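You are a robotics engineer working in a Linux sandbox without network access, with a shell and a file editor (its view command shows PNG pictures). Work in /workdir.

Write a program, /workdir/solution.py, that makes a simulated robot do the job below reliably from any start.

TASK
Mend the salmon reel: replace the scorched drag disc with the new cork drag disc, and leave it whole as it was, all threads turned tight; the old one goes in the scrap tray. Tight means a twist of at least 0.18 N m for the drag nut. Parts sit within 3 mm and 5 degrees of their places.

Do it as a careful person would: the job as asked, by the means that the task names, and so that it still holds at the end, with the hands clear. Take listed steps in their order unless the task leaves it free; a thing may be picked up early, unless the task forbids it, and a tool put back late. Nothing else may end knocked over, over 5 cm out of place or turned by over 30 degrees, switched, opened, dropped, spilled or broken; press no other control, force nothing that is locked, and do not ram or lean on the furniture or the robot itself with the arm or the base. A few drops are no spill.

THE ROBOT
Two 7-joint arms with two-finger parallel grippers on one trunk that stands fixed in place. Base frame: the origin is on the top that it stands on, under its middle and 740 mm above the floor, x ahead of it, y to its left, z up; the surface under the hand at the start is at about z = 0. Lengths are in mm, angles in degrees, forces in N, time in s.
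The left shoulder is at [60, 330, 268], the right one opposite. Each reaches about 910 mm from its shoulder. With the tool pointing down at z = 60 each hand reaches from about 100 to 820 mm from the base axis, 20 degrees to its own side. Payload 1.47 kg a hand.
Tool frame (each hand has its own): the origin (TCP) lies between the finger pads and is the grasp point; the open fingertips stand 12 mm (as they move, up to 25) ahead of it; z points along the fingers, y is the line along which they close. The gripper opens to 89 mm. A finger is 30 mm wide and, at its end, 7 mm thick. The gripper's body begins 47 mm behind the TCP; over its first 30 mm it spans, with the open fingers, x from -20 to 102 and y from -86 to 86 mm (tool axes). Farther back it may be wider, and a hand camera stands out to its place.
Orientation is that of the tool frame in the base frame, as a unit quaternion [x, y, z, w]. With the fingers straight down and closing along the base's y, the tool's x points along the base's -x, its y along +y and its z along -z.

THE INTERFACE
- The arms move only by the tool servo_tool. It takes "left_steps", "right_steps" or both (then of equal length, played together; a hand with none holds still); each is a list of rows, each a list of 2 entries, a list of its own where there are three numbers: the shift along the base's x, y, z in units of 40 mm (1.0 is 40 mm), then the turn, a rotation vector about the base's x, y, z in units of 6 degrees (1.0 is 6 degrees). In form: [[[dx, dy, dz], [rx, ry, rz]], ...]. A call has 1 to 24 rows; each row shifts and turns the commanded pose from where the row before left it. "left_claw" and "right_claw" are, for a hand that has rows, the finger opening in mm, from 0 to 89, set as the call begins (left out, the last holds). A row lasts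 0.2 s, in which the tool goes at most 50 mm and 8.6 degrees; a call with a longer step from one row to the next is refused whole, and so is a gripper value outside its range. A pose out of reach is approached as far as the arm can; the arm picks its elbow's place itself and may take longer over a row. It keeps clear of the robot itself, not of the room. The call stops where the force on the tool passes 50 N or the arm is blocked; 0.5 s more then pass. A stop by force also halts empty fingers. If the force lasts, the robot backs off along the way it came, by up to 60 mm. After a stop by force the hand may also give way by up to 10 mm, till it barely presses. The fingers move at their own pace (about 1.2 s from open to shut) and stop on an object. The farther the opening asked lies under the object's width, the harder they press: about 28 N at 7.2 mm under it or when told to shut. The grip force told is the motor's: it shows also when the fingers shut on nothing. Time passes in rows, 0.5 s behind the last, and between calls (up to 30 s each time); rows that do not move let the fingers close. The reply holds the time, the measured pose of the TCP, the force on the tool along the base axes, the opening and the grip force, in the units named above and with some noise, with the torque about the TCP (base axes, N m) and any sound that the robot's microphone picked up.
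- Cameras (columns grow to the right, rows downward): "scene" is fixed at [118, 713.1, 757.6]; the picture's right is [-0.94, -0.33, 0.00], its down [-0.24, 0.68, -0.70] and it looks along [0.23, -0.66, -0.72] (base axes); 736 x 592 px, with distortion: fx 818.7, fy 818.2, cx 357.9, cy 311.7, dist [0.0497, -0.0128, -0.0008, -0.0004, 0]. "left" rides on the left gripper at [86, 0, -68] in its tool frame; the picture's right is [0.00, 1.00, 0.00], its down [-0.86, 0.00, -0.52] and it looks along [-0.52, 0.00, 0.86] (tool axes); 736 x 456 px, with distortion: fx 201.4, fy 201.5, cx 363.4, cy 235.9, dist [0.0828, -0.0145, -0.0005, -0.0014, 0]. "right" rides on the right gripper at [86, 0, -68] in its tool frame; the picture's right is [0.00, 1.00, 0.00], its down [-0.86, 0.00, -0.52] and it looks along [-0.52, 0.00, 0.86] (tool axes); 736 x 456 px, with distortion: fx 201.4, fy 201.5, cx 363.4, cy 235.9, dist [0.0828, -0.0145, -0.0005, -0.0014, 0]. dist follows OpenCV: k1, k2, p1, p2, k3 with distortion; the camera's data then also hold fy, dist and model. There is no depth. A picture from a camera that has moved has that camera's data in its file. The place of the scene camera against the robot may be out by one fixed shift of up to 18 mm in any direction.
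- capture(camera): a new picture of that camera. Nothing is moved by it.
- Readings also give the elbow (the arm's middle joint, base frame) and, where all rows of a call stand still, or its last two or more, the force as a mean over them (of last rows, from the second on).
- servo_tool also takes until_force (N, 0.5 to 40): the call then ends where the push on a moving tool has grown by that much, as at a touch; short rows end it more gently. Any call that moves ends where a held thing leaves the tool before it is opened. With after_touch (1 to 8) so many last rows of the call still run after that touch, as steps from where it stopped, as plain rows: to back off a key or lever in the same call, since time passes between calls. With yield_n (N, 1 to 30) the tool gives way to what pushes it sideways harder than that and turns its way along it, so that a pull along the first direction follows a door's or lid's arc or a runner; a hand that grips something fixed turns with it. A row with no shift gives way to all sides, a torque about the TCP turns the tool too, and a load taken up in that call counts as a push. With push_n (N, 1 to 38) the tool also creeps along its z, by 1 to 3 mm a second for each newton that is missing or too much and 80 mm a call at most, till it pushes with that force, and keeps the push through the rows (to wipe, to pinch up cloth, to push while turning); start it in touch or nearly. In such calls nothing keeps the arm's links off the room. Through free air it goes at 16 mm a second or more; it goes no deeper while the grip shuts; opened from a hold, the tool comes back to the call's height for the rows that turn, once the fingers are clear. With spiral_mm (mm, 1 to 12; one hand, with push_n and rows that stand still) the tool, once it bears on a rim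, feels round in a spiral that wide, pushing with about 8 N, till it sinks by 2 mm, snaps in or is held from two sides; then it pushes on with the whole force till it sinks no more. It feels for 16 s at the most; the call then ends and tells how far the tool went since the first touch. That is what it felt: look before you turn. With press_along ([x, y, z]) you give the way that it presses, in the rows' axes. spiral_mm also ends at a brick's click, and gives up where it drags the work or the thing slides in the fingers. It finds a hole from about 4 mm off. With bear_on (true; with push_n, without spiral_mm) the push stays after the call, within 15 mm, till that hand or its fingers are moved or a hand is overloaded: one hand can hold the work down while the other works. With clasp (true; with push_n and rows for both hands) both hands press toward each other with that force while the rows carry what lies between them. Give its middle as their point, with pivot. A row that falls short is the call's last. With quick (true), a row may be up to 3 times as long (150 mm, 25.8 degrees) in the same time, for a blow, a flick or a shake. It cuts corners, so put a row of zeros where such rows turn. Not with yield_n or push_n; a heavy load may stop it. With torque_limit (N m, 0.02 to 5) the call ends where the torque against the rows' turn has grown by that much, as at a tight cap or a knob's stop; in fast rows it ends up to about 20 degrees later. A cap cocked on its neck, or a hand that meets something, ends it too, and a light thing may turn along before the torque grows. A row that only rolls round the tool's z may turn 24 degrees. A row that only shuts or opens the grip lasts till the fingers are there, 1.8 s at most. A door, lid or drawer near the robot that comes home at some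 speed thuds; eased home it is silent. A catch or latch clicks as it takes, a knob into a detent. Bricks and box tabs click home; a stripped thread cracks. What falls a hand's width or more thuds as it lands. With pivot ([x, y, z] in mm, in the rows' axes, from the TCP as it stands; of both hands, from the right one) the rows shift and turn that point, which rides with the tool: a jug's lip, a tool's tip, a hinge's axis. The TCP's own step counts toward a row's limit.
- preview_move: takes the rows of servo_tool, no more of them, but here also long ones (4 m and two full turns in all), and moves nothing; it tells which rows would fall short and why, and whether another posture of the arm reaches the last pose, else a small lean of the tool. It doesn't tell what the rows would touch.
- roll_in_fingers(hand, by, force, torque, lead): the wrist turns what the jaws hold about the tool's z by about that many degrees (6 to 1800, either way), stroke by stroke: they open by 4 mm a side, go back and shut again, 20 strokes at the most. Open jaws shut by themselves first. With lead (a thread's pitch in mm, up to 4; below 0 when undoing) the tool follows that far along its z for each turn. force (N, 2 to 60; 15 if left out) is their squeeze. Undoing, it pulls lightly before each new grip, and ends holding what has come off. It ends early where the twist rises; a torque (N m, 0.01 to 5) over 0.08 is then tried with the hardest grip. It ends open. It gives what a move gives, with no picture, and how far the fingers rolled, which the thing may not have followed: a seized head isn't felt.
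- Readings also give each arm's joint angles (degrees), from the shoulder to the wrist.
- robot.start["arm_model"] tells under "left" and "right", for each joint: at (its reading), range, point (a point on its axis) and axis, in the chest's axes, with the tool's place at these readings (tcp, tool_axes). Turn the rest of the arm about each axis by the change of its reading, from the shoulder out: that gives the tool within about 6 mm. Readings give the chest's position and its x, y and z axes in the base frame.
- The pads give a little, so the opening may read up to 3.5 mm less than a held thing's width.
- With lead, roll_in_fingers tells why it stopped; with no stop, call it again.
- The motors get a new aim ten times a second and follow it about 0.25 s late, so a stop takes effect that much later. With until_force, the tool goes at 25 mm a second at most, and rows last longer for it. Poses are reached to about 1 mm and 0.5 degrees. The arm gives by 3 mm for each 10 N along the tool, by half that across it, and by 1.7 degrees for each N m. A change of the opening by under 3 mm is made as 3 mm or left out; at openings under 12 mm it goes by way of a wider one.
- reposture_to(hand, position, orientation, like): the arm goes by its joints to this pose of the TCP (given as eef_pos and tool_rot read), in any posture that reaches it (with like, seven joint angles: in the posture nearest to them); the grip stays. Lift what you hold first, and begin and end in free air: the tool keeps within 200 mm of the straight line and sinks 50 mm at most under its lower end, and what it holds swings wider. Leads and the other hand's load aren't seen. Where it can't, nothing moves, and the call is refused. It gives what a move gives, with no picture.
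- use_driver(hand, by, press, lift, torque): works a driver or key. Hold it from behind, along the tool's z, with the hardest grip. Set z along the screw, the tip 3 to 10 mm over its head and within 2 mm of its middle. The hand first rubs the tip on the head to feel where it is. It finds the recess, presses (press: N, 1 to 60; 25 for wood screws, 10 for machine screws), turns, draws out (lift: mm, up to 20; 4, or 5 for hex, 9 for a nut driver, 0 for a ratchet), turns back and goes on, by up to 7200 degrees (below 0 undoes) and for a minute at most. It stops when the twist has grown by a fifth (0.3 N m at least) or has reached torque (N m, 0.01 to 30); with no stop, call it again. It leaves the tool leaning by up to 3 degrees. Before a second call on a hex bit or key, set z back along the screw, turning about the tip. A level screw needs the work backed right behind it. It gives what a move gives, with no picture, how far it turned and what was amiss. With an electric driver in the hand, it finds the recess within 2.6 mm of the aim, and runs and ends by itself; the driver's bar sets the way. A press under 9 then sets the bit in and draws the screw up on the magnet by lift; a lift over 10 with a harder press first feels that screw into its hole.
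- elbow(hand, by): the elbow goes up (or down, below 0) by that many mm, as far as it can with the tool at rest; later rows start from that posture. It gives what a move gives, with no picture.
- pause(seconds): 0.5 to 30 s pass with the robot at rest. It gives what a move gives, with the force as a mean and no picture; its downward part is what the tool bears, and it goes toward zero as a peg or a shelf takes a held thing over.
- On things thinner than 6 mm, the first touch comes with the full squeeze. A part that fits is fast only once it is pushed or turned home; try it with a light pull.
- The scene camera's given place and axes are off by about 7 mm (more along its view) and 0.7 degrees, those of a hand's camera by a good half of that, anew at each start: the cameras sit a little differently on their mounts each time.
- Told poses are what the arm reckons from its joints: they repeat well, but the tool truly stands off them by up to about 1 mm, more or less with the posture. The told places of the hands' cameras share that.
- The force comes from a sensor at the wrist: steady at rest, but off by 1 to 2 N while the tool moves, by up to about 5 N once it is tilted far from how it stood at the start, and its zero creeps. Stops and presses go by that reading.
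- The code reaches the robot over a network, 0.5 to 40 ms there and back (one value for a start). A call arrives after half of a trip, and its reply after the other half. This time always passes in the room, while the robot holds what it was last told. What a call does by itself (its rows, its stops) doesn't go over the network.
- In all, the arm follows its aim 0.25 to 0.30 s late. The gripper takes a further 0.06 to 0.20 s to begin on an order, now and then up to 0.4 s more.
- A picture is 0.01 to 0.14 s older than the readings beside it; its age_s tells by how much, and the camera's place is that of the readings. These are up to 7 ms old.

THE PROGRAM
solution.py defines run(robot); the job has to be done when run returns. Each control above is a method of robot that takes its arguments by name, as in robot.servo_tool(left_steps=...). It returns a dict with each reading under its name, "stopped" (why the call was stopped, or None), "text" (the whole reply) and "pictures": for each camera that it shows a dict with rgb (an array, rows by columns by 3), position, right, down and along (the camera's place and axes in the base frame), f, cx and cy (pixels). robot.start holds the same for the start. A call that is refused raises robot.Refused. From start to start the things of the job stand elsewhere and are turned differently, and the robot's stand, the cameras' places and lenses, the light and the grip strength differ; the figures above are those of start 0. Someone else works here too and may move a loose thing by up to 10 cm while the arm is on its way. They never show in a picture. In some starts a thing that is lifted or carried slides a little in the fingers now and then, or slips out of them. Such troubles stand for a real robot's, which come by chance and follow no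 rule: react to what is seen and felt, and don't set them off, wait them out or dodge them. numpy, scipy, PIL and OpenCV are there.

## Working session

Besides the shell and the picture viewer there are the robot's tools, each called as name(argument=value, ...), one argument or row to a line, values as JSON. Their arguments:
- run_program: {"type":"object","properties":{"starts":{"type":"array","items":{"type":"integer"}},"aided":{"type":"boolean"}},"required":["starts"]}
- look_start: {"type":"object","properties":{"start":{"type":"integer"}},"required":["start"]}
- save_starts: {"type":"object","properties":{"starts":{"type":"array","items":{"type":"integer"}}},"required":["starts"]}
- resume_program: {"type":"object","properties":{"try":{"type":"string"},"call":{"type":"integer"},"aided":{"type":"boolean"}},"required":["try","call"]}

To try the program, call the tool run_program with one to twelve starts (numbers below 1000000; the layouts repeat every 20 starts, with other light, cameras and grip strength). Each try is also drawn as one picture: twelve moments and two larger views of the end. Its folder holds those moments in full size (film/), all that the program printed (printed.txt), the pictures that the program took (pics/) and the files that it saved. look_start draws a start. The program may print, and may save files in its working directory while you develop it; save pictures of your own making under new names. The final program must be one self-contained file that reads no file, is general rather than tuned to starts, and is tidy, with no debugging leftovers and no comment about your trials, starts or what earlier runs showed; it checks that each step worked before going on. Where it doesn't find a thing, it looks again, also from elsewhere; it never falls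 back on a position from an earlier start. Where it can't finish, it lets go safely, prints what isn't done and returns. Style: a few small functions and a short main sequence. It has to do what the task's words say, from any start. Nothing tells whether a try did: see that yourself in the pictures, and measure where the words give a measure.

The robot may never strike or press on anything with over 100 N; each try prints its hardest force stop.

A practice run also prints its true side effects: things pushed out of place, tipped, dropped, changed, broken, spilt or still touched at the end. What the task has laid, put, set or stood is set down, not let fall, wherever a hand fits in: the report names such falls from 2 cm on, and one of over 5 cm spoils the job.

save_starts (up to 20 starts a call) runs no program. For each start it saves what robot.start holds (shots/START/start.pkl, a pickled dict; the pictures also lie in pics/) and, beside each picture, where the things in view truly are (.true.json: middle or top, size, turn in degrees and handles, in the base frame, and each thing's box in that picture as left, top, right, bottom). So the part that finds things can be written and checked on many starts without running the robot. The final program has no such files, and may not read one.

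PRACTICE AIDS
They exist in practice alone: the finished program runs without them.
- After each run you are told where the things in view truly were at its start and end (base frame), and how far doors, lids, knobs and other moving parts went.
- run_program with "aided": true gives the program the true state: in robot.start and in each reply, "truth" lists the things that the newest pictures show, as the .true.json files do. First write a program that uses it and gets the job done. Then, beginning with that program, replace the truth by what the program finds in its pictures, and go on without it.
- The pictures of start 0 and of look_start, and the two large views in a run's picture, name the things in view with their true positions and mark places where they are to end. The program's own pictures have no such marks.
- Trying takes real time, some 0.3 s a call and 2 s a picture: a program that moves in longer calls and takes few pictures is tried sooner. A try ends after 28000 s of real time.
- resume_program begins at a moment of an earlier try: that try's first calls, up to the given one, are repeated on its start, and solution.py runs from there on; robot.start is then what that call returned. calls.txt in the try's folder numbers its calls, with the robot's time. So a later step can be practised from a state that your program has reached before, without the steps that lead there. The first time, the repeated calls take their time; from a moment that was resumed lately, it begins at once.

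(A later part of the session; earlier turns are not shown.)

run_program(
  starts=[0,4,7,11,13,15],
  aided=true,
)

```text
start 0: the program ran to its end; ended at 531 s after 350 calls; force stops 0; side effects: none; picture: runs/030_start0/film.png
truly, at the start (base frame, mm): cork drag disc middle [279.0, 315.0, 18.0], turned -116.0 degrees; reel spool middle [260.0, 100.0, 64.0], turned -90.0 degrees; thrust collar middle [260.0, 100.0, 84.0], turned -90.0 degrees; drag nut middle [260.0, 100.0, 101.0], turned -90.0 degrees; reel scrap top [330.0, -210.0, 4.0], turned -90.0 degrees; disc rest middle [279.0, 315.0, 7.0], turned -116.0 degrees; reel leaflet middle [493.0, 119.0, 133.0], turned -100.0 degrees; scrap tray middle [330.0, -210.0, 11.0], turned -90.0 degrees
truly, at the end (base frame, mm): cork drag disc middle [279.0, 315.0, 18.0], turned -116.0 degrees; reel spool middle [200.0, -46.0, 24.0], turned -90.0 degrees; thrust collar middle [253.0, -340.0, 5.0], turned -90.0 degrees; drag nut middle [206.0, -160.0, 12.0], turned 29.0 degrees; scorched drag disc middle [330.0, -210.0, 9.0], turned -89.0 degrees; reel scrap top [330.0, -210.0, 4.0], turned -90.0 degrees; scrap tray middle [330.0, -210.0, 11.0], turned -90.0 degrees; reel leaflet middle [493.0, 119.0, 133.0], turned -100.0 degrees; disc rest middle [279.0, 315.0, 7.0], turned -116.0 degrees
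Stopped: the scorched disc cannot be picked up. Not done: put the scorched disc in the tray; fit the cork disc; put back the spool; put back the thrust collar; screw the drag nut tight.

start 4: the program ran to its end; ended at 781 s after 473 calls; force stops 0; side effects: none; picture: runs/030_start4/film.png
truly, at the start (base frame, mm): cork drag disc middle [118.0, 171.0, 18.0], turned -122.0 degrees; reel spool middle [160.0, -50.0, 64.0], turned -90.0 degrees; drag nut middle [160.0, -50.0, 101.0], turned -90.0 degrees; reel leaflet middle [446.0, -10.0, 133.0], turned -81.0 degrees; scrap tray middle [230.0, -360.0, 11.0], turned -90.0 degrees
truly, at the end (base frame, mm): cork drag disc middle [160.0, -50.0, 37.0], turned -137.0 degrees; reel spool middle [160.0, -50.0, 65.0], turned -90.0 degrees; drag nut middle [160.0, -50.0, 101.0], turned 25.0 degrees; scorched drag disc middle [232.0, -360.0, 9.0], turned 169.0 degrees; reel scrap top [230.0, -360.0, 4.0], turned -90.0 degrees; reel leaflet middle [446.0, -10.0, 133.0], turned -81.0 degrees; disc rest middle [118.0, 171.0, 7.0], turned -122.0 degrees; scrap tray middle [230.0, -360.0, 11.0], turned -90.0 degrees
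The reel is mended.

start 7: the program ran to its end; ended at 773 s after 478 calls; force stops 0; side effects: none; picture: runs/030_start7/film.png
truly, at the start (base frame, mm): cork drag disc middle [65.0, 188.0, 18.0], turned -60.0 degrees; reel spool middle [210.0, 0.0, 64.0], turned -90.0 degrees; thrust collar middle [210.0, 0.0, 84.0], turned -90.0 degrees; drag nut middle [210.0, 0.0, 101.0], turned -90.0 degrees; reel scrap top [280.0, -310.0, 4.0], turned -90.0 degrees; reel leaflet middle [512.0, 48.0, 133.0], turned -106.0 degrees; scrap tray middle [280.0, -310.0, 11.0], turned -90.0 degrees
truly, at the end (base frame, mm): cork drag disc middle [210.0, 0.0, 37.0], turned -66.0 degrees; reel spool middle [210.0, 0.0, 65.0], turned -90.0 degrees; thrust collar middle [210.0, 0.0, 84.0], turned -67.0 degrees; drag nut middle [210.0, 0.0, 101.0], turned 33.0 degrees; scorched drag disc middle [281.0, -311.0, 9.0], turned -96.0 degrees; reel scrap top [280.0, -310.0, 4.0], turned -90.0 degrees; reel leaflet middle [512.0, 48.0, 133.0], turned -106.0 degrees; disc rest middle [65.0, 188.0, 7.0], turned -60.0 degrees; scrap tray middle [280.0, -310.0, 11.0], turned -90.0 degrees
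The thrust collar has slipped out of the fingers.
The reel is mended.

start 11: the program ran to its end; ended at 477 s after 311 calls; force stops 0; side effects: none; picture: runs/030_start11/film.png
truly, at the start (base frame, mm): cork drag disc middle [235.0, 441.0, 18.0], turned -104.0 degrees; reel spool middle [160.0, 150.0, 64.0], turned -90.0 degrees; thrust collar middle [160.0, 150.0, 84.0], turned -90.0 degrees; drag nut middle [160.0, 150.0, 101.0], turned -90.0 degrees; reel scrap top [230.0, -160.0, 4.0], turned -90.0 degrees; reel leaflet middle [399.0, 216.0, 133.0], turned -89.0 degrees; scrap tray middle [230.0, -160.0, 11.0], turned -90.0 degrees; disc rest middle [235.0, 441.0, 7.0], turned -104.0 degrees
truly, at the end (base frame, mm): cork drag disc middle [235.0, 441.0, 18.0], turned -104.0 degrees; reel spool middle [214.0, 2.0, 24.0], turned -89.0 degrees; thrust collar middle [358.0, -167.0, 5.0], turned -85.0 degrees; drag nut middle [342.0, -74.0, 12.0], turned 16.0 degrees; scorched drag disc middle [229.0, -160.0, 9.0], turned -96.0 degrees; reel scrap top [230.0, -160.0, 4.0], turned -90.0 degrees; scrap tray middle [230.0, -160.0, 11.0], turned -90.0 degrees; reel leaflet middle [399.0, 216.0, 133.0], turned -89.0 degrees; disc rest middle [235.0, 441.0, 7.0], turned -104.0 degrees
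The scorched disc has slipped out of the fingers.
Stopped: the right hand does not get to [214.  10.  99.]. Not done: put the scorched disc in the tray; fit the cork disc; put back the spool; put back the thrust collar; screw the drag nut tight.

start 13: the program ran to its end; ended at 771 s after 482 calls; force stops 0; side effects: none; picture: runs/030_start13/film.png
truly, at the start (base frame, mm): cork drag disc middle [78.0, 217.0, 18.0], turned -90.0 degrees; reel spool middle [160.0, 0.0, 64.0], turned -90.0 degrees; thrust collar middle [160.0, 0.0, 84.0], turned -90.0 degrees; drag nut middle [160.0, 0.0, 101.0], turned -90.0 degrees; reel scrap top [230.0, -310.0, 4.0], turned -90.0 degrees; reel leaflet middle [485.0, -104.0, 133.0], turned -81.0 degrees; scrap tray middle [230.0, -310.0, 11.0], turned -90.0 degrees
truly, at the end (base frame, mm): cork drag disc middle [160.0, 0.0, 37.0], turned -99.0 degrees; reel spool middle [160.0, 0.0, 65.0], turned -68.0 degrees; thrust collar middle [160.0, 0.0, 84.0], turned -90.0 degrees; drag nut middle [160.0, 0.0, 101.0], turned 34.0 degrees; scorched drag disc middle [233.0, -311.0, 9.0], turned -173.0 degrees; reel scrap top [230.0, -310.0, 4.0], turned -90.0 degrees; disc rest middle [78.0, 217.0, 7.0], turned -90.0 degrees; reel leaflet middle [485.0, -104.0, 133.0], turned -81.0 degrees; scrap tray middle [230.0, -310.0, 11.0], turned -90.0 degrees
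The reel is mended.

start 15: the program ran to its end; ended at 761 s after 454 calls; force stops 0; side effects: none; picture: runs/030_start15/film.png
truly, at the start (base frame, mm): cork drag disc middle [256.0, 280.0, 18.0], turned -113.0 degrees; reel spool middle [260.0, 0.0, 64.0], turned -90.0 degrees; thrust collar middle [260.0, 0.0, 84.0], turned -90.0 degrees; drag nut middle [260.0, 0.0, 101.0], turned -90.0 degrees; reel scrap top [330.0, -310.0, 4.0], turned -90.0 degrees; reel leaflet middle [545.0, -125.0, 133.0], turned -97.0 degrees; disc rest middle [256.0, 280.0, 7.0], turned -113.0 degrees; scrap tray middle [330.0, -310.0, 11.0], turned -90.0 degrees
truly, at the end (base frame, mm): cork drag disc middle [260.0, 0.0, 37.0], turned -111.0 degrees; reel spool middle [260.0, 0.0, 65.0], turned -90.0 degrees; drag nut middle [260.0, 0.0, 101.0], turned 39.0 degrees; scorched drag disc middle [331.0, -312.0, 9.0], turned -90.0 degrees; reel scrap top [330.0, -310.0, 4.0], turned -90.0 degrees; reel leaflet middle [545.0, -125.0, 133.0], turned -97.0 degrees; disc rest middle [256.0, 280.0, 7.0], turned -113.0 degrees; scrap tray middle [330.0, -310.0, 11.0], turned -90.0 degrees
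The reel is mended.
```

```bash
cd /workdir/runs; for s in 0 4 7 11 13 15; do echo "#### $s"; grep -E "==|HELD|slipped|Stopped|left the tool|thud" 030_start$s/log.txt | cut -c1-190; done
```

```text
#### 0
   == search ('spool', array([258.2,  95.2,  41. ]))
   == calibrate ([-2.12, -0.24, -0.67, 0.18, -0.51, 0.05], [259.93, 100.73, 0.0], np.float64(89.82330326459785))
   == search ('cork disc', array([279.7, 315.3,  13. ]))
   == calibrate ([0.69, -5.78, 9.03, -0.41, -0.31, -0.16], [261.03, 100.5, 0.0], np.float64(90.22010512312748))
   == search ('scrap tray', array([ 329.6, -207.2,    0. ]))
   == find_room ('drag nut', 1961, array([[ -55.5, -260.4,    0. ]]))
163 PIC bring/put_aside/_carry2 HELD drag nut off [0.  0.4 0.4] tilt 1 w 35.5
   == find_room ('thrust collar', 1838, array([[  -8.2, -440.3,    0. ]]))
186 PIC bring/put_aside/_carry2 HELD thrust collar off [-1.  -0.2 -0.4] tilt 0 w 22.1
   == find_room ('spool', 1468, array([[ -59.1, -146.8,    0. ]]))
   == pause [-2.1, -2.0, -2.2, -2.1, -2.0, -2.1, -1.9, -1.9, -1.9, -1.9] 28.1
   == pause [-1.7, -2.0, -1.8, -1.8, -1.7, -1.6, -1.8, -1.5, -1.7, -1.6] 28.1
   == pause [-1.6, -1.6, -1.8, -1.6, -1.6, -1.7, -1.6, -1.7, -2.0, -1.8] 28.1
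236 PIC bring/put_aside/_carry2 HELD spool off [-0.8 -0.9  0. ] tilt 0 w 28.1
251 PIC new/scrap/_carry2 HELD scorched disc off [-0.7 -0.8 -0. ] tilt 0 w 46.0
254 PIC new/scrap/look HELD scorched disc off [-0.9 -0.6 -0.6] tilt 0 w 46.0
256 PIC new/scrap/_carry2 HELD scorched disc off [-0.4 -1.3 -0.8] tilt 0 w 46.0
   == scrap (False, array([ 330.6, -210.3,    0. ]))
   == locate ('scorched disc', np.False_, array([218.5, -70.3,   0. ]))
   == search ('scorched disc', array([185.9, -23.3,   0. ]))
   == locate ('scorched disc', np.True_, array([202.1, -51.3,  21. ]))
   == locate ('scorched disc', False, array([202.1, -51.3,  21. ]))
   == search ('scorched disc', array([188.5, -23.1,   0. ]))
   == locate ('scorched disc', np.False_, array([166. , -26.9,   0. ]))
   == search ('scorched disc', array([188.1, -22.9,   0. ]))
   == locate ('scorched disc', np.True_, array([204.3, -49.7,  22. ]))
Stopped: the scorched disc cannot be picked up. Not done: put the scorched disc in the tray; fit the cork disc; put back the spool; put back the thrust collar; screw the drag nut tight.
#### 4
   == search ('spool', array([162.3, -43.8,  41. ]))
   == calibrate ([1.46, -1.04, -6.34, -0.21, 0.06, 0.03], [159.82, -49.5, 0.0], np.float64(90.27517996629088))
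   == search ('cork disc', array([119.2, 169.7,  13. ]))
   == calibrate ([3.37, -1.13, -9.8, -0.35, 0.06, -0.02], [160.2, -49.72, 0.0], np.float64(90.07386914384101))
   == search ('scrap tray', array([ 231.1, -358.2,    0. ]))
   == find_room ('drag nut', 4519, array([[ 195.1, -245.5,    0. ]]))
169 PIC bring/put_aside/_carry2 HELD drag nut off [ 0.6  0.2 -0.5] tilt 0 w 35.6
   == find_room ('thrust collar', 3890, array([[ 198.4, -338. ,    0. ]]))
191 PIC bring/put_aside/_carry2 HELD thrust collar off [-0.9  0.1  0.1] tilt 0 w 22.0
   == find_room ('spool', 3387, array([[  51.3, -149.2,    0. ]]))
   == pause [-2.0, -2.0, -2.0, -2.0, -2.0, -2.0, -2.0, -2.0, -2.2, -2.0] 28.1
   == pause [-2.1, -2.0, -2.0, -2.1, -2.1, -2.0, -2.0, -2.0, -2.0, -2.1] 28.1
   == pause [-2.1, -2.1, -2.1, -2.1, -1.9, -1.8, -1.8, -1.8, -1.7, -1.8] 28.1
242 PIC bring/put_aside/_carry2 HELD spool off [-0.5  0.2  0.4] tilt 0 w 28.1
260 PIC new/scrap/_carry2 HELD scorched disc off [ 0.7  0.3 -0.4] tilt 10 w 46.0
263 PIC new/scrap/look HELD scorched disc off [ 0.9 -0.4  0.1] tilt 10 w 46.0
265 PIC new/scrap/_carry2 HELD scorched disc off [ 0.6 -0.4 -0.2] tilt 10 w 46.0
   == scrap (True, array([ 230.6, -359. ,    0. ]))
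   == locate ('cork disc', np.True_, array([118.3, 170.3,  13. ]))
293 PIC bring/fit/_carry2 HELD cork disc off [-0.3 -0.2  0.2] tilt 0 w 45.6
   == slide_on ('cork disc', True, array([ 0.1, -0.1, -1.2]))
   == locate ('spool', np.True_, array([ 211.6, -198.6,    0. ]))
   == locate ('spool', np.True_, array([ 300. , -182.6,    0. ]))
347 PIC bring/fit/_carry2 HELD spool off [ 0.1 -0.1  0.2] tilt 0 w 28.1
   == slide_on ('spool', True, array([-0.2,  0.4, -0.4]))
   == locate ('thrust collar', np.True_, array([ 359., -387.,    0.]))
372 PIC bring/fit/_carry2 HELD thrust collar off [-0.6  0.2 -0.2] tilt 1 w 22.0
   == slide_on ('thrust collar', True, array([-0.3,  0.2, -0.1]))
   == locate ('drag nut', np.True_, array([ 358.4, -291.6,    0. ]))
396 PIC bring/fit/_carry2 HELD drag nut off [-3.3 -0.3 -0.2] tilt 0 w 35.6
   == slide_on ('drag nut', True, array([-0.5,  3.3,  0.1]))
   == nut_top 112.63637566535482
#### 7
   == search ('spool', array([212.8,  -7.8,  41. ]))
   == calibrate ([-3.51, -0.63, 7.37, -0.35, 0.08, -0.02], [210.59, 0.27, 0.0], np.float64(89.9417273072603))
   == search ('cork disc', array([ 65.2, 188.5,  13. ]))
   == calibrate ([-2.18, -2.32, -0.37, -0.39, -0.1, 0.06], [210.57, -0.22, 0.0], np.float64(90.15973559492005))
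   == search ('scrap tray', array([ 280.2, -308.1,    0. ]))
   == find_room ('drag nut', 3092, array([[ 179.1, -216.5,    0. ]]))
171 PIC bring/put_aside/_carry2 HELD drag nut off [-0.5  0.2  0. ] tilt 0 w 35.6
   == find_room ('thrust collar', 3035, array([[ 196.8, -311.7,    0. ]]))
192 PIC bring/put_aside/_carry2 HELD thrust collar off [-0.2  0.5  0.1] tilt 0 w 21.6
   == find_room ('spool', 3074, array([[  47.6, -151. ,    0. ]]))
   == pause [-1.8, -1.9, -1.8, -2.0, -1.9, -1.9, -1.8, -1.7, -1.8, -1.7] 28.1
   == pause [-1.8, -1.9, -1.8, -1.8, -1.9, -2.0, -1.8, -1.8, -1.8, -1.5] 28.1
   == pause [-1.6, -1.5, -1.6, -1.6, -1.6, -1.7, -1.6, -1.6, -1.7, -1.6] 28.1
243 PIC bring/put_aside/_carry2 HELD spool off [0.  0.1 0.6] tilt 0 w 28.1
259 PIC new/scrap/_carry2 HELD scorched disc off [ 0.1 -0.   0.3] tilt 0 w 45.7
262 PIC new/scrap/look HELD scorched disc off [ 0.9  0.2 -0.2] tilt 0 w 45.7
264 PIC new/scrap/_carry2 HELD scorched disc off [0.3 0.1 0.3] tilt 0 w 45.7
   == scrap (True, array([ 281. , -311.4,    0. ]))
   == locate ('cork disc', np.True_, array([ 65.7, 187.8,  13. ]))
295 PIC bring/fit/_carry2 HELD cork disc off [-0.8  0.4 -0. ] tilt 0 w 46.1
   == slide_on ('cork disc', True, array([-0.6, -1. , -1.9]))
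   == locate ('spool', np.True_, array([ 258.3, -151. ,    0. ]))
329 PIC bring/fit/_carry2 HELD spool off [-0.3 -0.9  0.6] tilt 0 w 28.1
   == slide_on ('spool', True, array([-0.6, -0.2,  0.4]))
   == locate ('thrust collar', np.True_, array([ 407.7, -311.9,    0. ]))
348   549 r _carry2/carry/feel                 [ 407.7 -312.2   50.4] e[89.8  0.1] f[-0.4 -0.1 -0.2] t-0.01 w9.4 j[16, -2, -13, 154, -1, 28, -86] the held thing left the tool; the comman
The thrust collar has slipped out of the fingers.
   == locate ('thrust collar', np.True_, array([ 407.7, -311.6,    0. ]))
368 PIC bring/fit/_carry2 HELD thrust collar off [0.4 0.2 0.1] tilt 0 w 21.2
   == slide_on ('thrust collar', True, array([-0.6,  0.7, -0.7]))
   == locate ('drag nut', np.True_, array([ 391.1, -215.8,    0. ]))
392 PIC bring/fit/_carry2 HELD drag nut off [-2.1  0.2 -0.2] tilt 0 w 36.0
   == slide_on ('drag nut', True, array([-0.9,  1.9,  0.1]))
   == nut_top 112.23637566535481
#### 11
   == search ('spool', array([154.4, 140.4,  41. ]))
   == calibrate ([-2.79, -3.53, 8.66, 0.0, -0.43, -0.54], [159.69, 149.61, 0.0], np.float64(90.20771517834822))
   == search ('cork disc', array([233.5, 441.6,  13. ]))
   == calibrate ([-2.42, 0.65, 2.67, -0.63, -0.13, 0.47], [159.71, 149.98, 0.0], np.float64(89.64575118488023))
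   == search ('scrap tray', array([ 231.3, -160.4,    0. ]))
   == find_room ('drag nut', 3360, array([[ 182.9, -224.2,    0. ]]))
174 PIC bring/put_aside/_carry2 HELD drag nut off [-0.4 -0.4 -0.1] tilt 2 w 34.7
   == find_room ('thrust collar', 2819, array([[ 198.9, -317.5,    0. ]]))
196 PIC bring/put_aside/_carry2 HELD thrust collar off [ 0.2  0.2 -0.2] tilt 0 w 22.0
   == find_room ('spool', 2404, array([[  54.7, -148.9,    0. ]]))
   == pause [-2.0, -2.0, -2.0, -2.2, -2.2, -2.2, -1.9, -2.1, -1.9, -2.1] 27.9
   == pause [-2.1, -2.0, -2.1, -1.9, -1.9, -2.0, -1.8, -1.8, -2.0, -1.9] 27.9
   == pause [-2.0, -2.1, -2.0, -2.0, -1.9, -1.9, -2.1, -2.0, -2.0, -1.8] 27.9
249 PIC bring/put_aside/_carry2 HELD spool off [ 0.5 -0.  -0. ] tilt 0 w 27.9
260   417 r _carry2/carry/feel                 [159.6 149.8  84.1] e[90.2 -0.2] f[-0.3  0.  -0.1] t-0.01 w33.5 j[38, 20, 41, 123, -19, 43, 2] the held thing left the tool; the comman
The scorched disc has slipped out of the fingers.
273 PIC new/scrap/_carry2 HELD scorched disc off [ 0.6  0.1 -0.3] tilt 1 w 45.6
276 PIC new/scrap/look HELD scorched disc off [ 0.3 -0.1 -0.3] tilt 1 w 45.6
279 PIC new/scrap/_carry2 HELD scorched disc off [ 0.9 -0.5  0.1] tilt 0 w 45.6
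   == scrap (False, array([ 229.6, -161.1,    0. ]))
   == locate ('scorched disc', False, array([ 229.6, -161.1,    4. ]))
   == search ('scorched disc', array([203.5,  24.1,   0. ]))
Stopped: the right hand does not get to [214.  10.  99.]. Not done: put the scorched disc in the tray; fit the cork disc; put back the spool; put back the thrust collar; screw the drag nut t
#### 13
   == search ('spool', array([165.7,   2.2,  41. ]))
   == calibrate ([0.03, 0.91, -0.12, -0.76, 0.0, 0.02], [160.08, -0.19, 0.0], np.float64(89.90930498968568))
   == search ('cork disc', array([ 74.7, 215.7,  13. ]))
   == calibrate ([-4.82, 0.14, -8.96, -0.17, 0.07, 0.19], [159.76, -0.36, 0.0], np.float64(89.86533129633726))
   == search ('scrap tray', array([ 231.3, -309.7,    0. ]))
   == find_room ('drag nut', 3461, array([[ 165.9, -163.4,    0. ]]))
172 PIC bring/put_aside/_carry2 HELD drag nut off [ 0.1 -0.3  0.3] tilt 1 w 35.2
   == find_room ('thrust collar', 3449, array([[ 196.2, -348.7,    0. ]]))
193 PIC bring/put_aside/_carry2 HELD thrust collar off [-0.1  0.5  0.2] tilt 0 w 22.1
   == find_room ('spool', 3103, array([[  55.2, -149.3,    0. ]]))
   == pause [-2.0, -2.1, -2.0, -1.8, -2.2, -2.0, -2.2, -2.1, -2.1, -2.3] 28.1
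   == pause [-1.8, -2.0, -2.0, -2.1, -1.9, -1.8, -2.0, -1.7, -2.0, -1.8] 28.1
   == pause [-1.9, -1.7, -1.9, -1.7, -1.8, -1.6, -1.8, -1.9, -1.6, -1.7] 28.1
245 PIC bring/put_aside/_carry2 HELD spool off [0.  0.4 0.5] tilt 0 w 28.1
261 PIC new/scrap/_carry2 HELD scorched disc off [ 1.5  0.  -0.5] tilt 10 w 46.0
264 PIC new/scrap/look HELD scorched disc off [ 1.4  0.1 -0.5] tilt 10 w 46.0
266 PIC new/scrap/_carry2 HELD scorched disc off [ 1.5  0.2 -0.1] tilt 10 w 46.0
   == scrap (True, array([ 230.8, -310.2,    0. ]))
   == locate ('cork disc', np.True_, array([ 77.9, 215.4,  13. ]))
296 PIC bring/fit/_carry2 HELD cork disc off [-1.1 -0.1  0.8] tilt 0 w 45.5
   == slide_on ('cork disc', True, array([-0.1, -0.7, -0.4]))
   == locate ('spool', np.True_, array([ 215.6, -149.6,    0. ]))
   == locate ('spool', np.True_, array([ 130.3, -194.4,    0. ]))
348 PIC bring/fit/_carry2 HELD spool off [ 0.1 -0.6 -0.2] tilt 0 w 26.0
   == slide_on ('spool', True, array([ 0.4, -0.2, -0.1]))
   == locate ('thrust collar', np.True_, array([ 356.1, -348.9,    0. ]))
374 PIC bring/fit/_carry2 HELD thrust collar off [-0.2 -1.1 -0.6] tilt 0 w 22.1
   == slide_on ('thrust collar', True, array([ 1.1,  0.2, -0.6]))
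   == locate ('drag nut', np.True_, array([ 326.5, -161.8,    0. ]))
396 PIC bring/fit/_carry2 HELD drag nut off [-2.2 -0.3 -0.5] tilt 0 w 35.2
   == slide_on ('drag nut', True, array([ 0.2,  2.3, -0.5]))
   == nut_top 112.43637566535483
#### 15
   == search ('spool', array([258.8,   3.9,  41. ]))
   == calibrate ([0.63, 0.16, -3.02, -0.18, -0.09, -0.06], [260.78, 0.12, 0.0], np.float64(89.55118217078602))
   == search ('cork disc', array([256.3, 281. ,  13. ]))
   == calibrate ([0.67, -0.73, -2.91, -0.38, 0.12, -0.01], [260.4, -0.17, 0.0], np.float64(89.82081255368831))
   == search ('scrap tray', array([ 330.7, -309.7,    0. ]))
   == find_room ('drag nut', 2929, array([[ -59. , -150.2,    0. ]]))
170 PIC bring/put_aside/_carry2 HELD drag nut off [-0.4  0.2  0.1] tilt 0 w 35.7
   == find_room ('thrust collar', 2693, array([[ -32.3, -422.7,    0. ]]))
192 PIC bring/put_aside/_carry2 HELD thrust collar off [-0.4 -0.5 -0.5] tilt 1 w 22.1
   == find_room ('spool', 2205, array([[  53.9, -149.7,    0. ]]))
   == pause [-2.2, -2.1, -2.0, -2.2, -2.1, -2.2, -2.0, -2.1, -2.2, -2.1] 27.9
   == pause [-2.1, -2.1, -2.1, -2.2, -2.2, -2.1, -1.9, -2.0, -2.0, -2.0] 27.9
   == pause [-1.9, -1.9, -1.9, -1.9, -1.9, -1.9, -1.6, -1.8, -1.7, -1.7] 27.9
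243 PIC bring/put_aside/_carry2 HELD spool off [ 0.3 -0.3  0.3] tilt 1 w 27.9
259 PIC new/scrap/_carry2 HELD scorched disc off [ 0.6 -0.1  0.4] tilt 0 w 46.0
262 PIC new/scrap/look HELD scorched disc off [-0.1 -0.  -0. ] tilt 0 w 46.0
264 PIC new/scrap/_carry2 HELD scorched disc off [ 0.3 -0.2 -0.1] tilt 0 w 46.0
   == scrap (True, array([ 331.5, -310.8,    0. ]))
   == locate ('cork disc', np.True_, array([256.8, 278.9,  13. ]))
291 PIC bring/fit/_carry2 HELD cork disc off [-0.3 -0.6 -0.5] tilt 0 w 45.6
   == slide_on ('cork disc', True, array([-0.8, -0.7,  1.3]))
   == locate ('spool', np.True_, array([ 314.6, -149. ,    0. ]))
325 PIC bring/fit/_carry2 HELD spool off [-0.2 -0.8  0.6] tilt 0 w 27.9
   == slide_on ('spool', True, array([ 0.2,  0.5, -0.8]))
   == locate ('thrust collar', np.True_, array([ 227.8, -422.2,    0. ]))
352 PIC bring/fit/_carry2 HELD thrust collar off [0.1 0.  0.4] tilt 0 w 22.1
   == slide_on ('thrust collar', True, array([-0.8,  0.7, -0.2]))
   == locate ('drag nut', np.True_, array([ 203.5, -149.7,    0. ]))
374 PIC bring/fit/_carry2 HELD drag nut off [-0.8  0.1 -0.5] tilt 0 w 35.7
   == slide_on ('drag nut', True, array([-0.5,  0.6,  0.1]))
   == nut_top 112.53637566535483
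```

```bash
cd /workdir/runs; grep -n "scrap" 030_start11/log.txt | head -3; awk '/take_from_spindle/{n++} 1' 030_start11/log.txt | tail -75 | cut -c1-200; ls 030_start0/*.pkl | tail -22
```

```text
28:      TRUTH scrap tray [ 230. -160.   11.] yaw -90.0 tilt 0
101:   == search ('scrap tray', array([ 231.3, -160.4,    0. ]))
297:273 PIC new/scrap/_carry2 HELD scorched disc off [ 0.6  0.1 -0.3] tilt 1 w 45.6
254   409 r travel/follow/lift_elbow           [160.7 150.5 164.3] e[89.8  0.1] f[-0.4  0.  -0.4] t0.0 w39.7 j[35, 11, 46, 118, -10, 55, -4] 
      > right hand out of reach, approached as far as the arm can: row 1
255   409 r take_from_spindle/travel/move      [159.3 150.2 165.6] e[90.2 -0.2] f[-0.4  0.2 -0.2] t0.0 w39.7 j[34, 11, 46, 118, -9, 54, -5] 
256   410 r take_from_spindle/take/move        [160.  150.1  82.4] e[90.2 -0.2] f[-0.5 -0.2  0.3] t-0.01 w62.3 j[39, 21, 41, 122, -20, 43, 2] 
257   414 r take_from_spindle/take/feel        [160.3 149.7  53.4] e[90.2 -0.2] f[-0.1 -0.3  0. ] t0.0 w62.3 j[40, 24, 38, 123, -23, 40, 4] the force on the tool changed by as much
258   415 r take_from_spindle/take/move        [159.8 149.9  56.9] e[90.1 -0.2] f[-0.2 -0.5  0. ] t-0.01 w62.3 j[40, 24, 39, 123, -23, 40, 4] 
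259   416 r take/close_on/grip                 [159.7 149.9  57. ] e[90.2 -0.2] f[-0.1 -0.7  0.1] t-0.01 w45.9 j[40, 24, 39, 123, -23, 40, 4] 
260   417 r _carry2/carry/feel                 [159.6 149.8  84.1] e[90.2 -0.2] f[-0.3  0.  -0.1] t-0.01 w33.5 j[38, 20, 41, 123, -19, 43, 2] the held thing left the tool; the comman
The scorched disc has slipped out of the fingers.
261   419 r travel/rise/move                   [158.9 149.2 164.8] e[90.2 -0.2] f[-0.4  0.  -0.4] t-0.01 w33.5 j[34, 11, 46, 119, -9, 54, -5] 
262   419 r travel/follow/move                 [159.7 150.4 164.7] e[90.2 -0.2] f[-0.2  0.3 -0.1] t0.0 w33.5 j[34, 11, 46, 118, -10, 54, -5] 
263   420 r travel/follow/lift_elbow           [159.7 150.4 164.6] e[90.2 -0.2] f[-0.3  0.1 -0.1] t0.0 w33.5 j[34, 11, 46, 118, -10, 54, -5] 
      > right hand out of reach, approached as far as the arm can: row 1
264   421 r take_from_spindle/travel/move      [160.5 149.7 165.6] e[89.7  0.2] f[-0.3  0.  -0.7] t-0.01 w33.5 j[35, 11, 46, 118, -10, 55, -4] 
265   422 r take_from_spindle/take/move        [159.2 150.7  81.6] e[89.7  0.2] f[-0.2 -0.1  0.1] t0.0 w62.3 j[39, 21, 41, 122, -20, 44, 3] 
266   425 r take_from_spindle/take/feel        [159.2 150.1  53.5] e[89.6  0.1] f[-0.1 -1.2  0.6] t-0.01 w62.3 j[41, 24, 38, 123, -24, 40, 6] the force on the tool changed by as much
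267   426 r take_from_spindle/take/move        [159.5 150.2  56.7] e[89.7  0.1] f[-0.4 -0.5 -0.1] t0.01 w62.3 j[41, 24, 38, 123, -24, 40, 5] 
268   428 r take/close_on/grip                 [159.4 150.7  56.9] e[89.6  0.2] f[-0.2 -0.2  0.6] t0.0 w45.9 j[41, 24, 38, 123, -24, 40, 5] 
269   431 r _carry2/carry/feel                 [159.8 149.6 135.7] e[89.7  0.4] f[ 0.1 -0.1 -0.4] t-0.01 w45.9 j[36, 14, 44, 120, -13, 51, -2] 
270   432 r carry/follow/move                  [173.   85.1 135.6] e[93.8  0.2] f[-0.4  0.1 -0.2] t-0.01 w45.9 j[29, 0, 46, 134, 0, 47, -19] 
271   434 r carry/follow/move                  [188.    9.6  86.7] e[97.7  0.2] f[-0.5  0.3 -0.2] t-0.01 w45.9 j[28, -8, 42, 150, 8, 36, -35] 
272   435 r carry/follow/move                  [ 230.9 -200.    85.1] e[90.  -0.1] f[-0.8  0.   0. ] t-0.01 w45.6 j[25, -43, 16, 177, 16, 46, -64] 
273 PIC new/scrap/_carry2 HELD scorched disc off [ 0.6  0.1 -0.3] tilt 1 w 45.6
      TRUTH reel spool [214.   2.  24.] yaw -89.0 tilt 0
      TRUTH scorched drag disc [ 231. -200.   65.] yaw -96.0 tilt 1
274   436 r scrap/rise/move                    [ 231.  -199.7  115.2] e[90.  0.] f[-0.3 -0.5 -0.4] t-0.01 w45.6 j[24, -49, 16, 174, 15, 55, -64] 
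275   437 r new/scrap/look                     [ 231.  -199.6  115.1] e[90.  0.] f[-0.6 -0.3 -0.3] t-0.01 w45.6 j[24, -49, 16, 174, 15, 55, -64] 
276 PIC new/scrap/look HELD scorched disc off [ 0.3 -0.1 -0.3] tilt 1 w 45.6
      TRUTH scorched drag disc [ 231. -200.   95.] yaw -96.0 tilt 1
277   438 r carry/follow/move                  [ 229.3 -160.2   84.6] e[90.2  0.1] f[-0.7 -0.5 -0.4] t-0.01 w45.6 j[27, -35, 23, 172, 19, 42, -58] 
278   439 r carry/follow/lift_elbow            [ 229.4 -160.2   84.5] e[90.  0.] f[-0.4  0.2 -0.3] t-0.01 w45.6 j[36, -34, 11, 173, 10, 41, -52] 
      > right hand out of reach, approached as far as the arm can: row 1
279 PIC new/scrap/_carry2 HELD scorched disc off [ 0.9 -0.5  0.1] tilt 0 w 45.6
      TRUTH scorched drag disc [ 229. -160.   64.] yaw -96.0 tilt 0
280   444 r scrap/set_down/feel                [ 229.3 -160.1   36.5] e[90.  0.] f[-0.3 -0.4 -0.8] t0.02 w45.6 j[36, -20, 12, 175, 10, 25, -52] 
281   446 r scrap/set_down/feel                [ 229.5 -159.9   29. ] e[90.  0.] f[-0.4 -0.3 -0.2] t-0.01 w45.6 j[36, -18, 12, 175, 10, 23, -51] the force on the tool changed by as much
282   447 r set_down/let_go/grip               [ 229.5 -159.9   28.9] e[90.  0.] f[-0.3 -0.3 -0.2] t0.0 w51.5 j[36, -18, 12, 175, 10, 23, -51] 
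283   449 r scrap/rise/move                    [ 229.3 -160.3  165. ] e[90.  -0.1] f[-0.8  0.1 -0.1] t0.0 w51.5 j[36, -46, 9, 165, 7, 61, -51] 
284   450 r new/scrap/look                     [ 229.4 -160.   165. ] e[90.  0.] f[-0.4 -0.2 -0.1] t0.0 w51.5 j[36, -46, 9, 165, 7, 62, -51] 
285 PIC new/scrap/look
      TRUTH scorched drag disc [ 229. -160.    9.] yaw -96.0 tilt 0
   == scrap (False, array([ 229.6, -161.1,    0. ]))
286   450 r travel/rise/move                   [ 230.  -160.4  213.5] e[90.  -0.2] f[-0.5 -0.1 -0.1] t-0.01 w51.5 j[36, -49, 8, 158, 6, 71, -51] 
287   451 r travel/follow/move                 [ 228.7 -161.1  213.3] e[90.  0.] f[-0.5  0.   0.1] t-0.01 w51.5 j[36, -49, 8, 158, 6, 71, -51] 
288   452 r locate/travel/move                 [ 230.4 -161.   212.8] e[90.  0.] f[-0.6  0.  -0.3] t0.0 w51.5 j[36, -49, 8, 158, 6, 71, -51] 
289   453 r new/locate/move                    [ 230.  -160.9  212.6] e[90.   0.3] f[-0.6 -0.1 -0.2] t-0.01 w69.8 j[36, -49, 8, 158, 6, 71, -51] 
290   454 r new/locate/look                    [ 230.  -160.8  212.6] e[90.   0.3] f[-0.6 -0.1 -0.1] t-0.01 w69.8 j[36, -49, 8, 158, 6, 71, -51] 
291 PIC new/locate/look
   == locate ('scorched disc', False, array([ 229.6, -161.1,    4. ]))
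292   456 r travel/rise/move                   [ 229.2 -161.1  370.1] e[89.8  0.2] f[-0.2  0.  -0.4] t-0.01 w69.8 j[35, -46, 6, 131, 4, 95, -51] 
293   458 r travel/follow/move                 [ 270.1 -129.8  370.6] e[ 0.1 -0.1] f[-0.2  0.  -0.1] t0.0 w69.8 j[7, -40, 23, 125, 15, 93, 26] 
294   459 r travel/follow/lift_elbow           [ 269.9 -130.   370.5] e[ 0.3 -0.1] f[-0.1 -0.2 -0.4] t0.0 w70.1 j[13, -39, 20, 125, 12, 92, 29] 
      > right hand out of reach, approached as far as the arm can: row 1
295   460 r search/travel/move                 [ 269.9 -130.   370.5] e[-0.2 -0.1] f[-0.5 -0.5 -0.6] t0.01 w69.8 j[13, -39, 20, 125, 12, 92, 29] 
296   461 r new/search/look                    [ 269.9 -130.   370.5] e[-0.2 -0.1] f[-0.5 -0.5 -0.4] t0.01 w69.8 j[13, -39, 20, 125, 12, 92, 29] 
297 PIC new/search/look
298   463 r travel/follow/move                 [ 289.7 -300.   369.8] e[-0.2  0.2] f[-0.3 -0.1 -0.6] t0.01 w69.8 j[8, -47, -1, 131, 0, 96, 8] 
299   464 r search/travel/move                 [ 290.2 -299.7  369.6] e[0.3 0.2] f[-0.6 -0.2 -0.2] t0.01 w69.8 j[9, -47, -1, 131, 0, 96, 8] 
300   465 r new/search/look                    [ 290.2 -299.7  369.6] e[0.3 0.2] f[-0.7  0.  -0.1] t0.01 w69.8 j[9, -47, -1, 131, 0, 96, 8] 
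301 PIC new/search/look
   == search ('scorched disc', array([203.5,  24.1,   0. ]))
302   466 r travel/follow/move                 [ 257.6 -176.   370.2] e[-27.   -0.1] f[ 0.  -0.4  0. ] t-0.01 w70.1 j[3, -47, 20, 129, 14, 97, 46] 
303   468 r travel/follow/move                 [203.4  24.  369. ] e[-89.8  -0.2] f[-0.5 -0.1  0.1] t0.01 w69.8 j[-18, -47, 54, 109, 36, 101, 122] 
304   470 r travel/follow/lift_elbow           [203.5  23.5 369.1] e[-89.6  -0. ] f[-0.6  0.1  0. ] t0.0 w69.8 j[30, -22, 30, 112, 11, 87, 147] 
      > right hand out of reach, approached as far as the arm can: row 1
305   471 r locate/travel/move                 [203.3  23.8 209.4] e[-90.1  -0.3] f[-0.5 -0.1  0. ] t0.0 w69.8 j[29, -19, 36, 136, 13, 61, 148] 
306   472 r new/locate/move                    [203.4  24.1 208.9] e[-90.2   0.4] f[-0.5 -0.3  0.3] t-0.01 w70.1 j[30, -20, 36, 136, 13, 60, 147] 
307   473 r new/locate/look                    [203.5  24.2 209.1] e[-90.2   0.6] f[-0.5 -0.3  0.3] t-0.01 w69.8 j[30, -20, 36, 136, 13, 60, 147] 
308 PIC new/locate/look
309   475 r new/locate/move                    [206.6  19.  167. ] e[-157.6    0. ] f[-0.2  0.  -0.4] t0.0 w70.1 j[-24, -72, 70, 135, 63, 90, 175] 
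      > right hand out of reach, approached as far as the arm can: row 9 (row 9: the arm would meet the robot's body; short by 2.0 mm and 3.0 degrees)
310   476 r new/locate/move                    [206.1  19.4 167.5] e[-157.5    0.1] f[-0.4  0.  -0.1] t-0.01 w70.1 j[-23, -72, 70, 135, 63, 90, 176] 
      > right hand out of reach, approached as far as the arm can: row 1 (row 1: the arm would meet the robot's body; short by 5.0 mm and 7.0 degrees)
Stopped: the right hand does not get to [214.  10.  99.]. Not done: put the scorched disc in the tray; fit the cork disc; put back the spool; put back the thrust collar; screw the drag nut tight.
311   477 r withdraw/rise/move                 [206.7  18.8 260.2] e[-157.5    0.2] f[-0.3  0.2  0.1] t0.0 w69.8 j[-28, -71, 58, 125, 56, 102, 175] 
030_start0/186_r_put_aside.pkl
030_start0/194_r_find_room.pkl
030_start0/236_r_put_aside.pkl
030_start0/251_r_scrap.pkl
030_start0/254_r_scrap.pkl
030_start0/256_r_scrap.pkl
030_start0/262_r_scrap.pkl
030_start0/268_r_locate.pkl
030_start0/273_r_locate.pkl
030_start0/279_r_search.pkl
030_start0/283_r_search.pkl
030_start0/289_r_locate.pkl
030_start0/294_r_locate.pkl
030_start0/305_r_locate.pkl
030_start0/311_r_search.pkl
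030_start0/315_r_search.pkl
030_start0/321_r_locate.pkl
030_start0/324_r_locate.pkl
030_start0/329_r_search.pkl
030_start0/333_r_search.pkl
030_start0/339_r_locate.pkl
030_start0/344_r_locate.pkl
```

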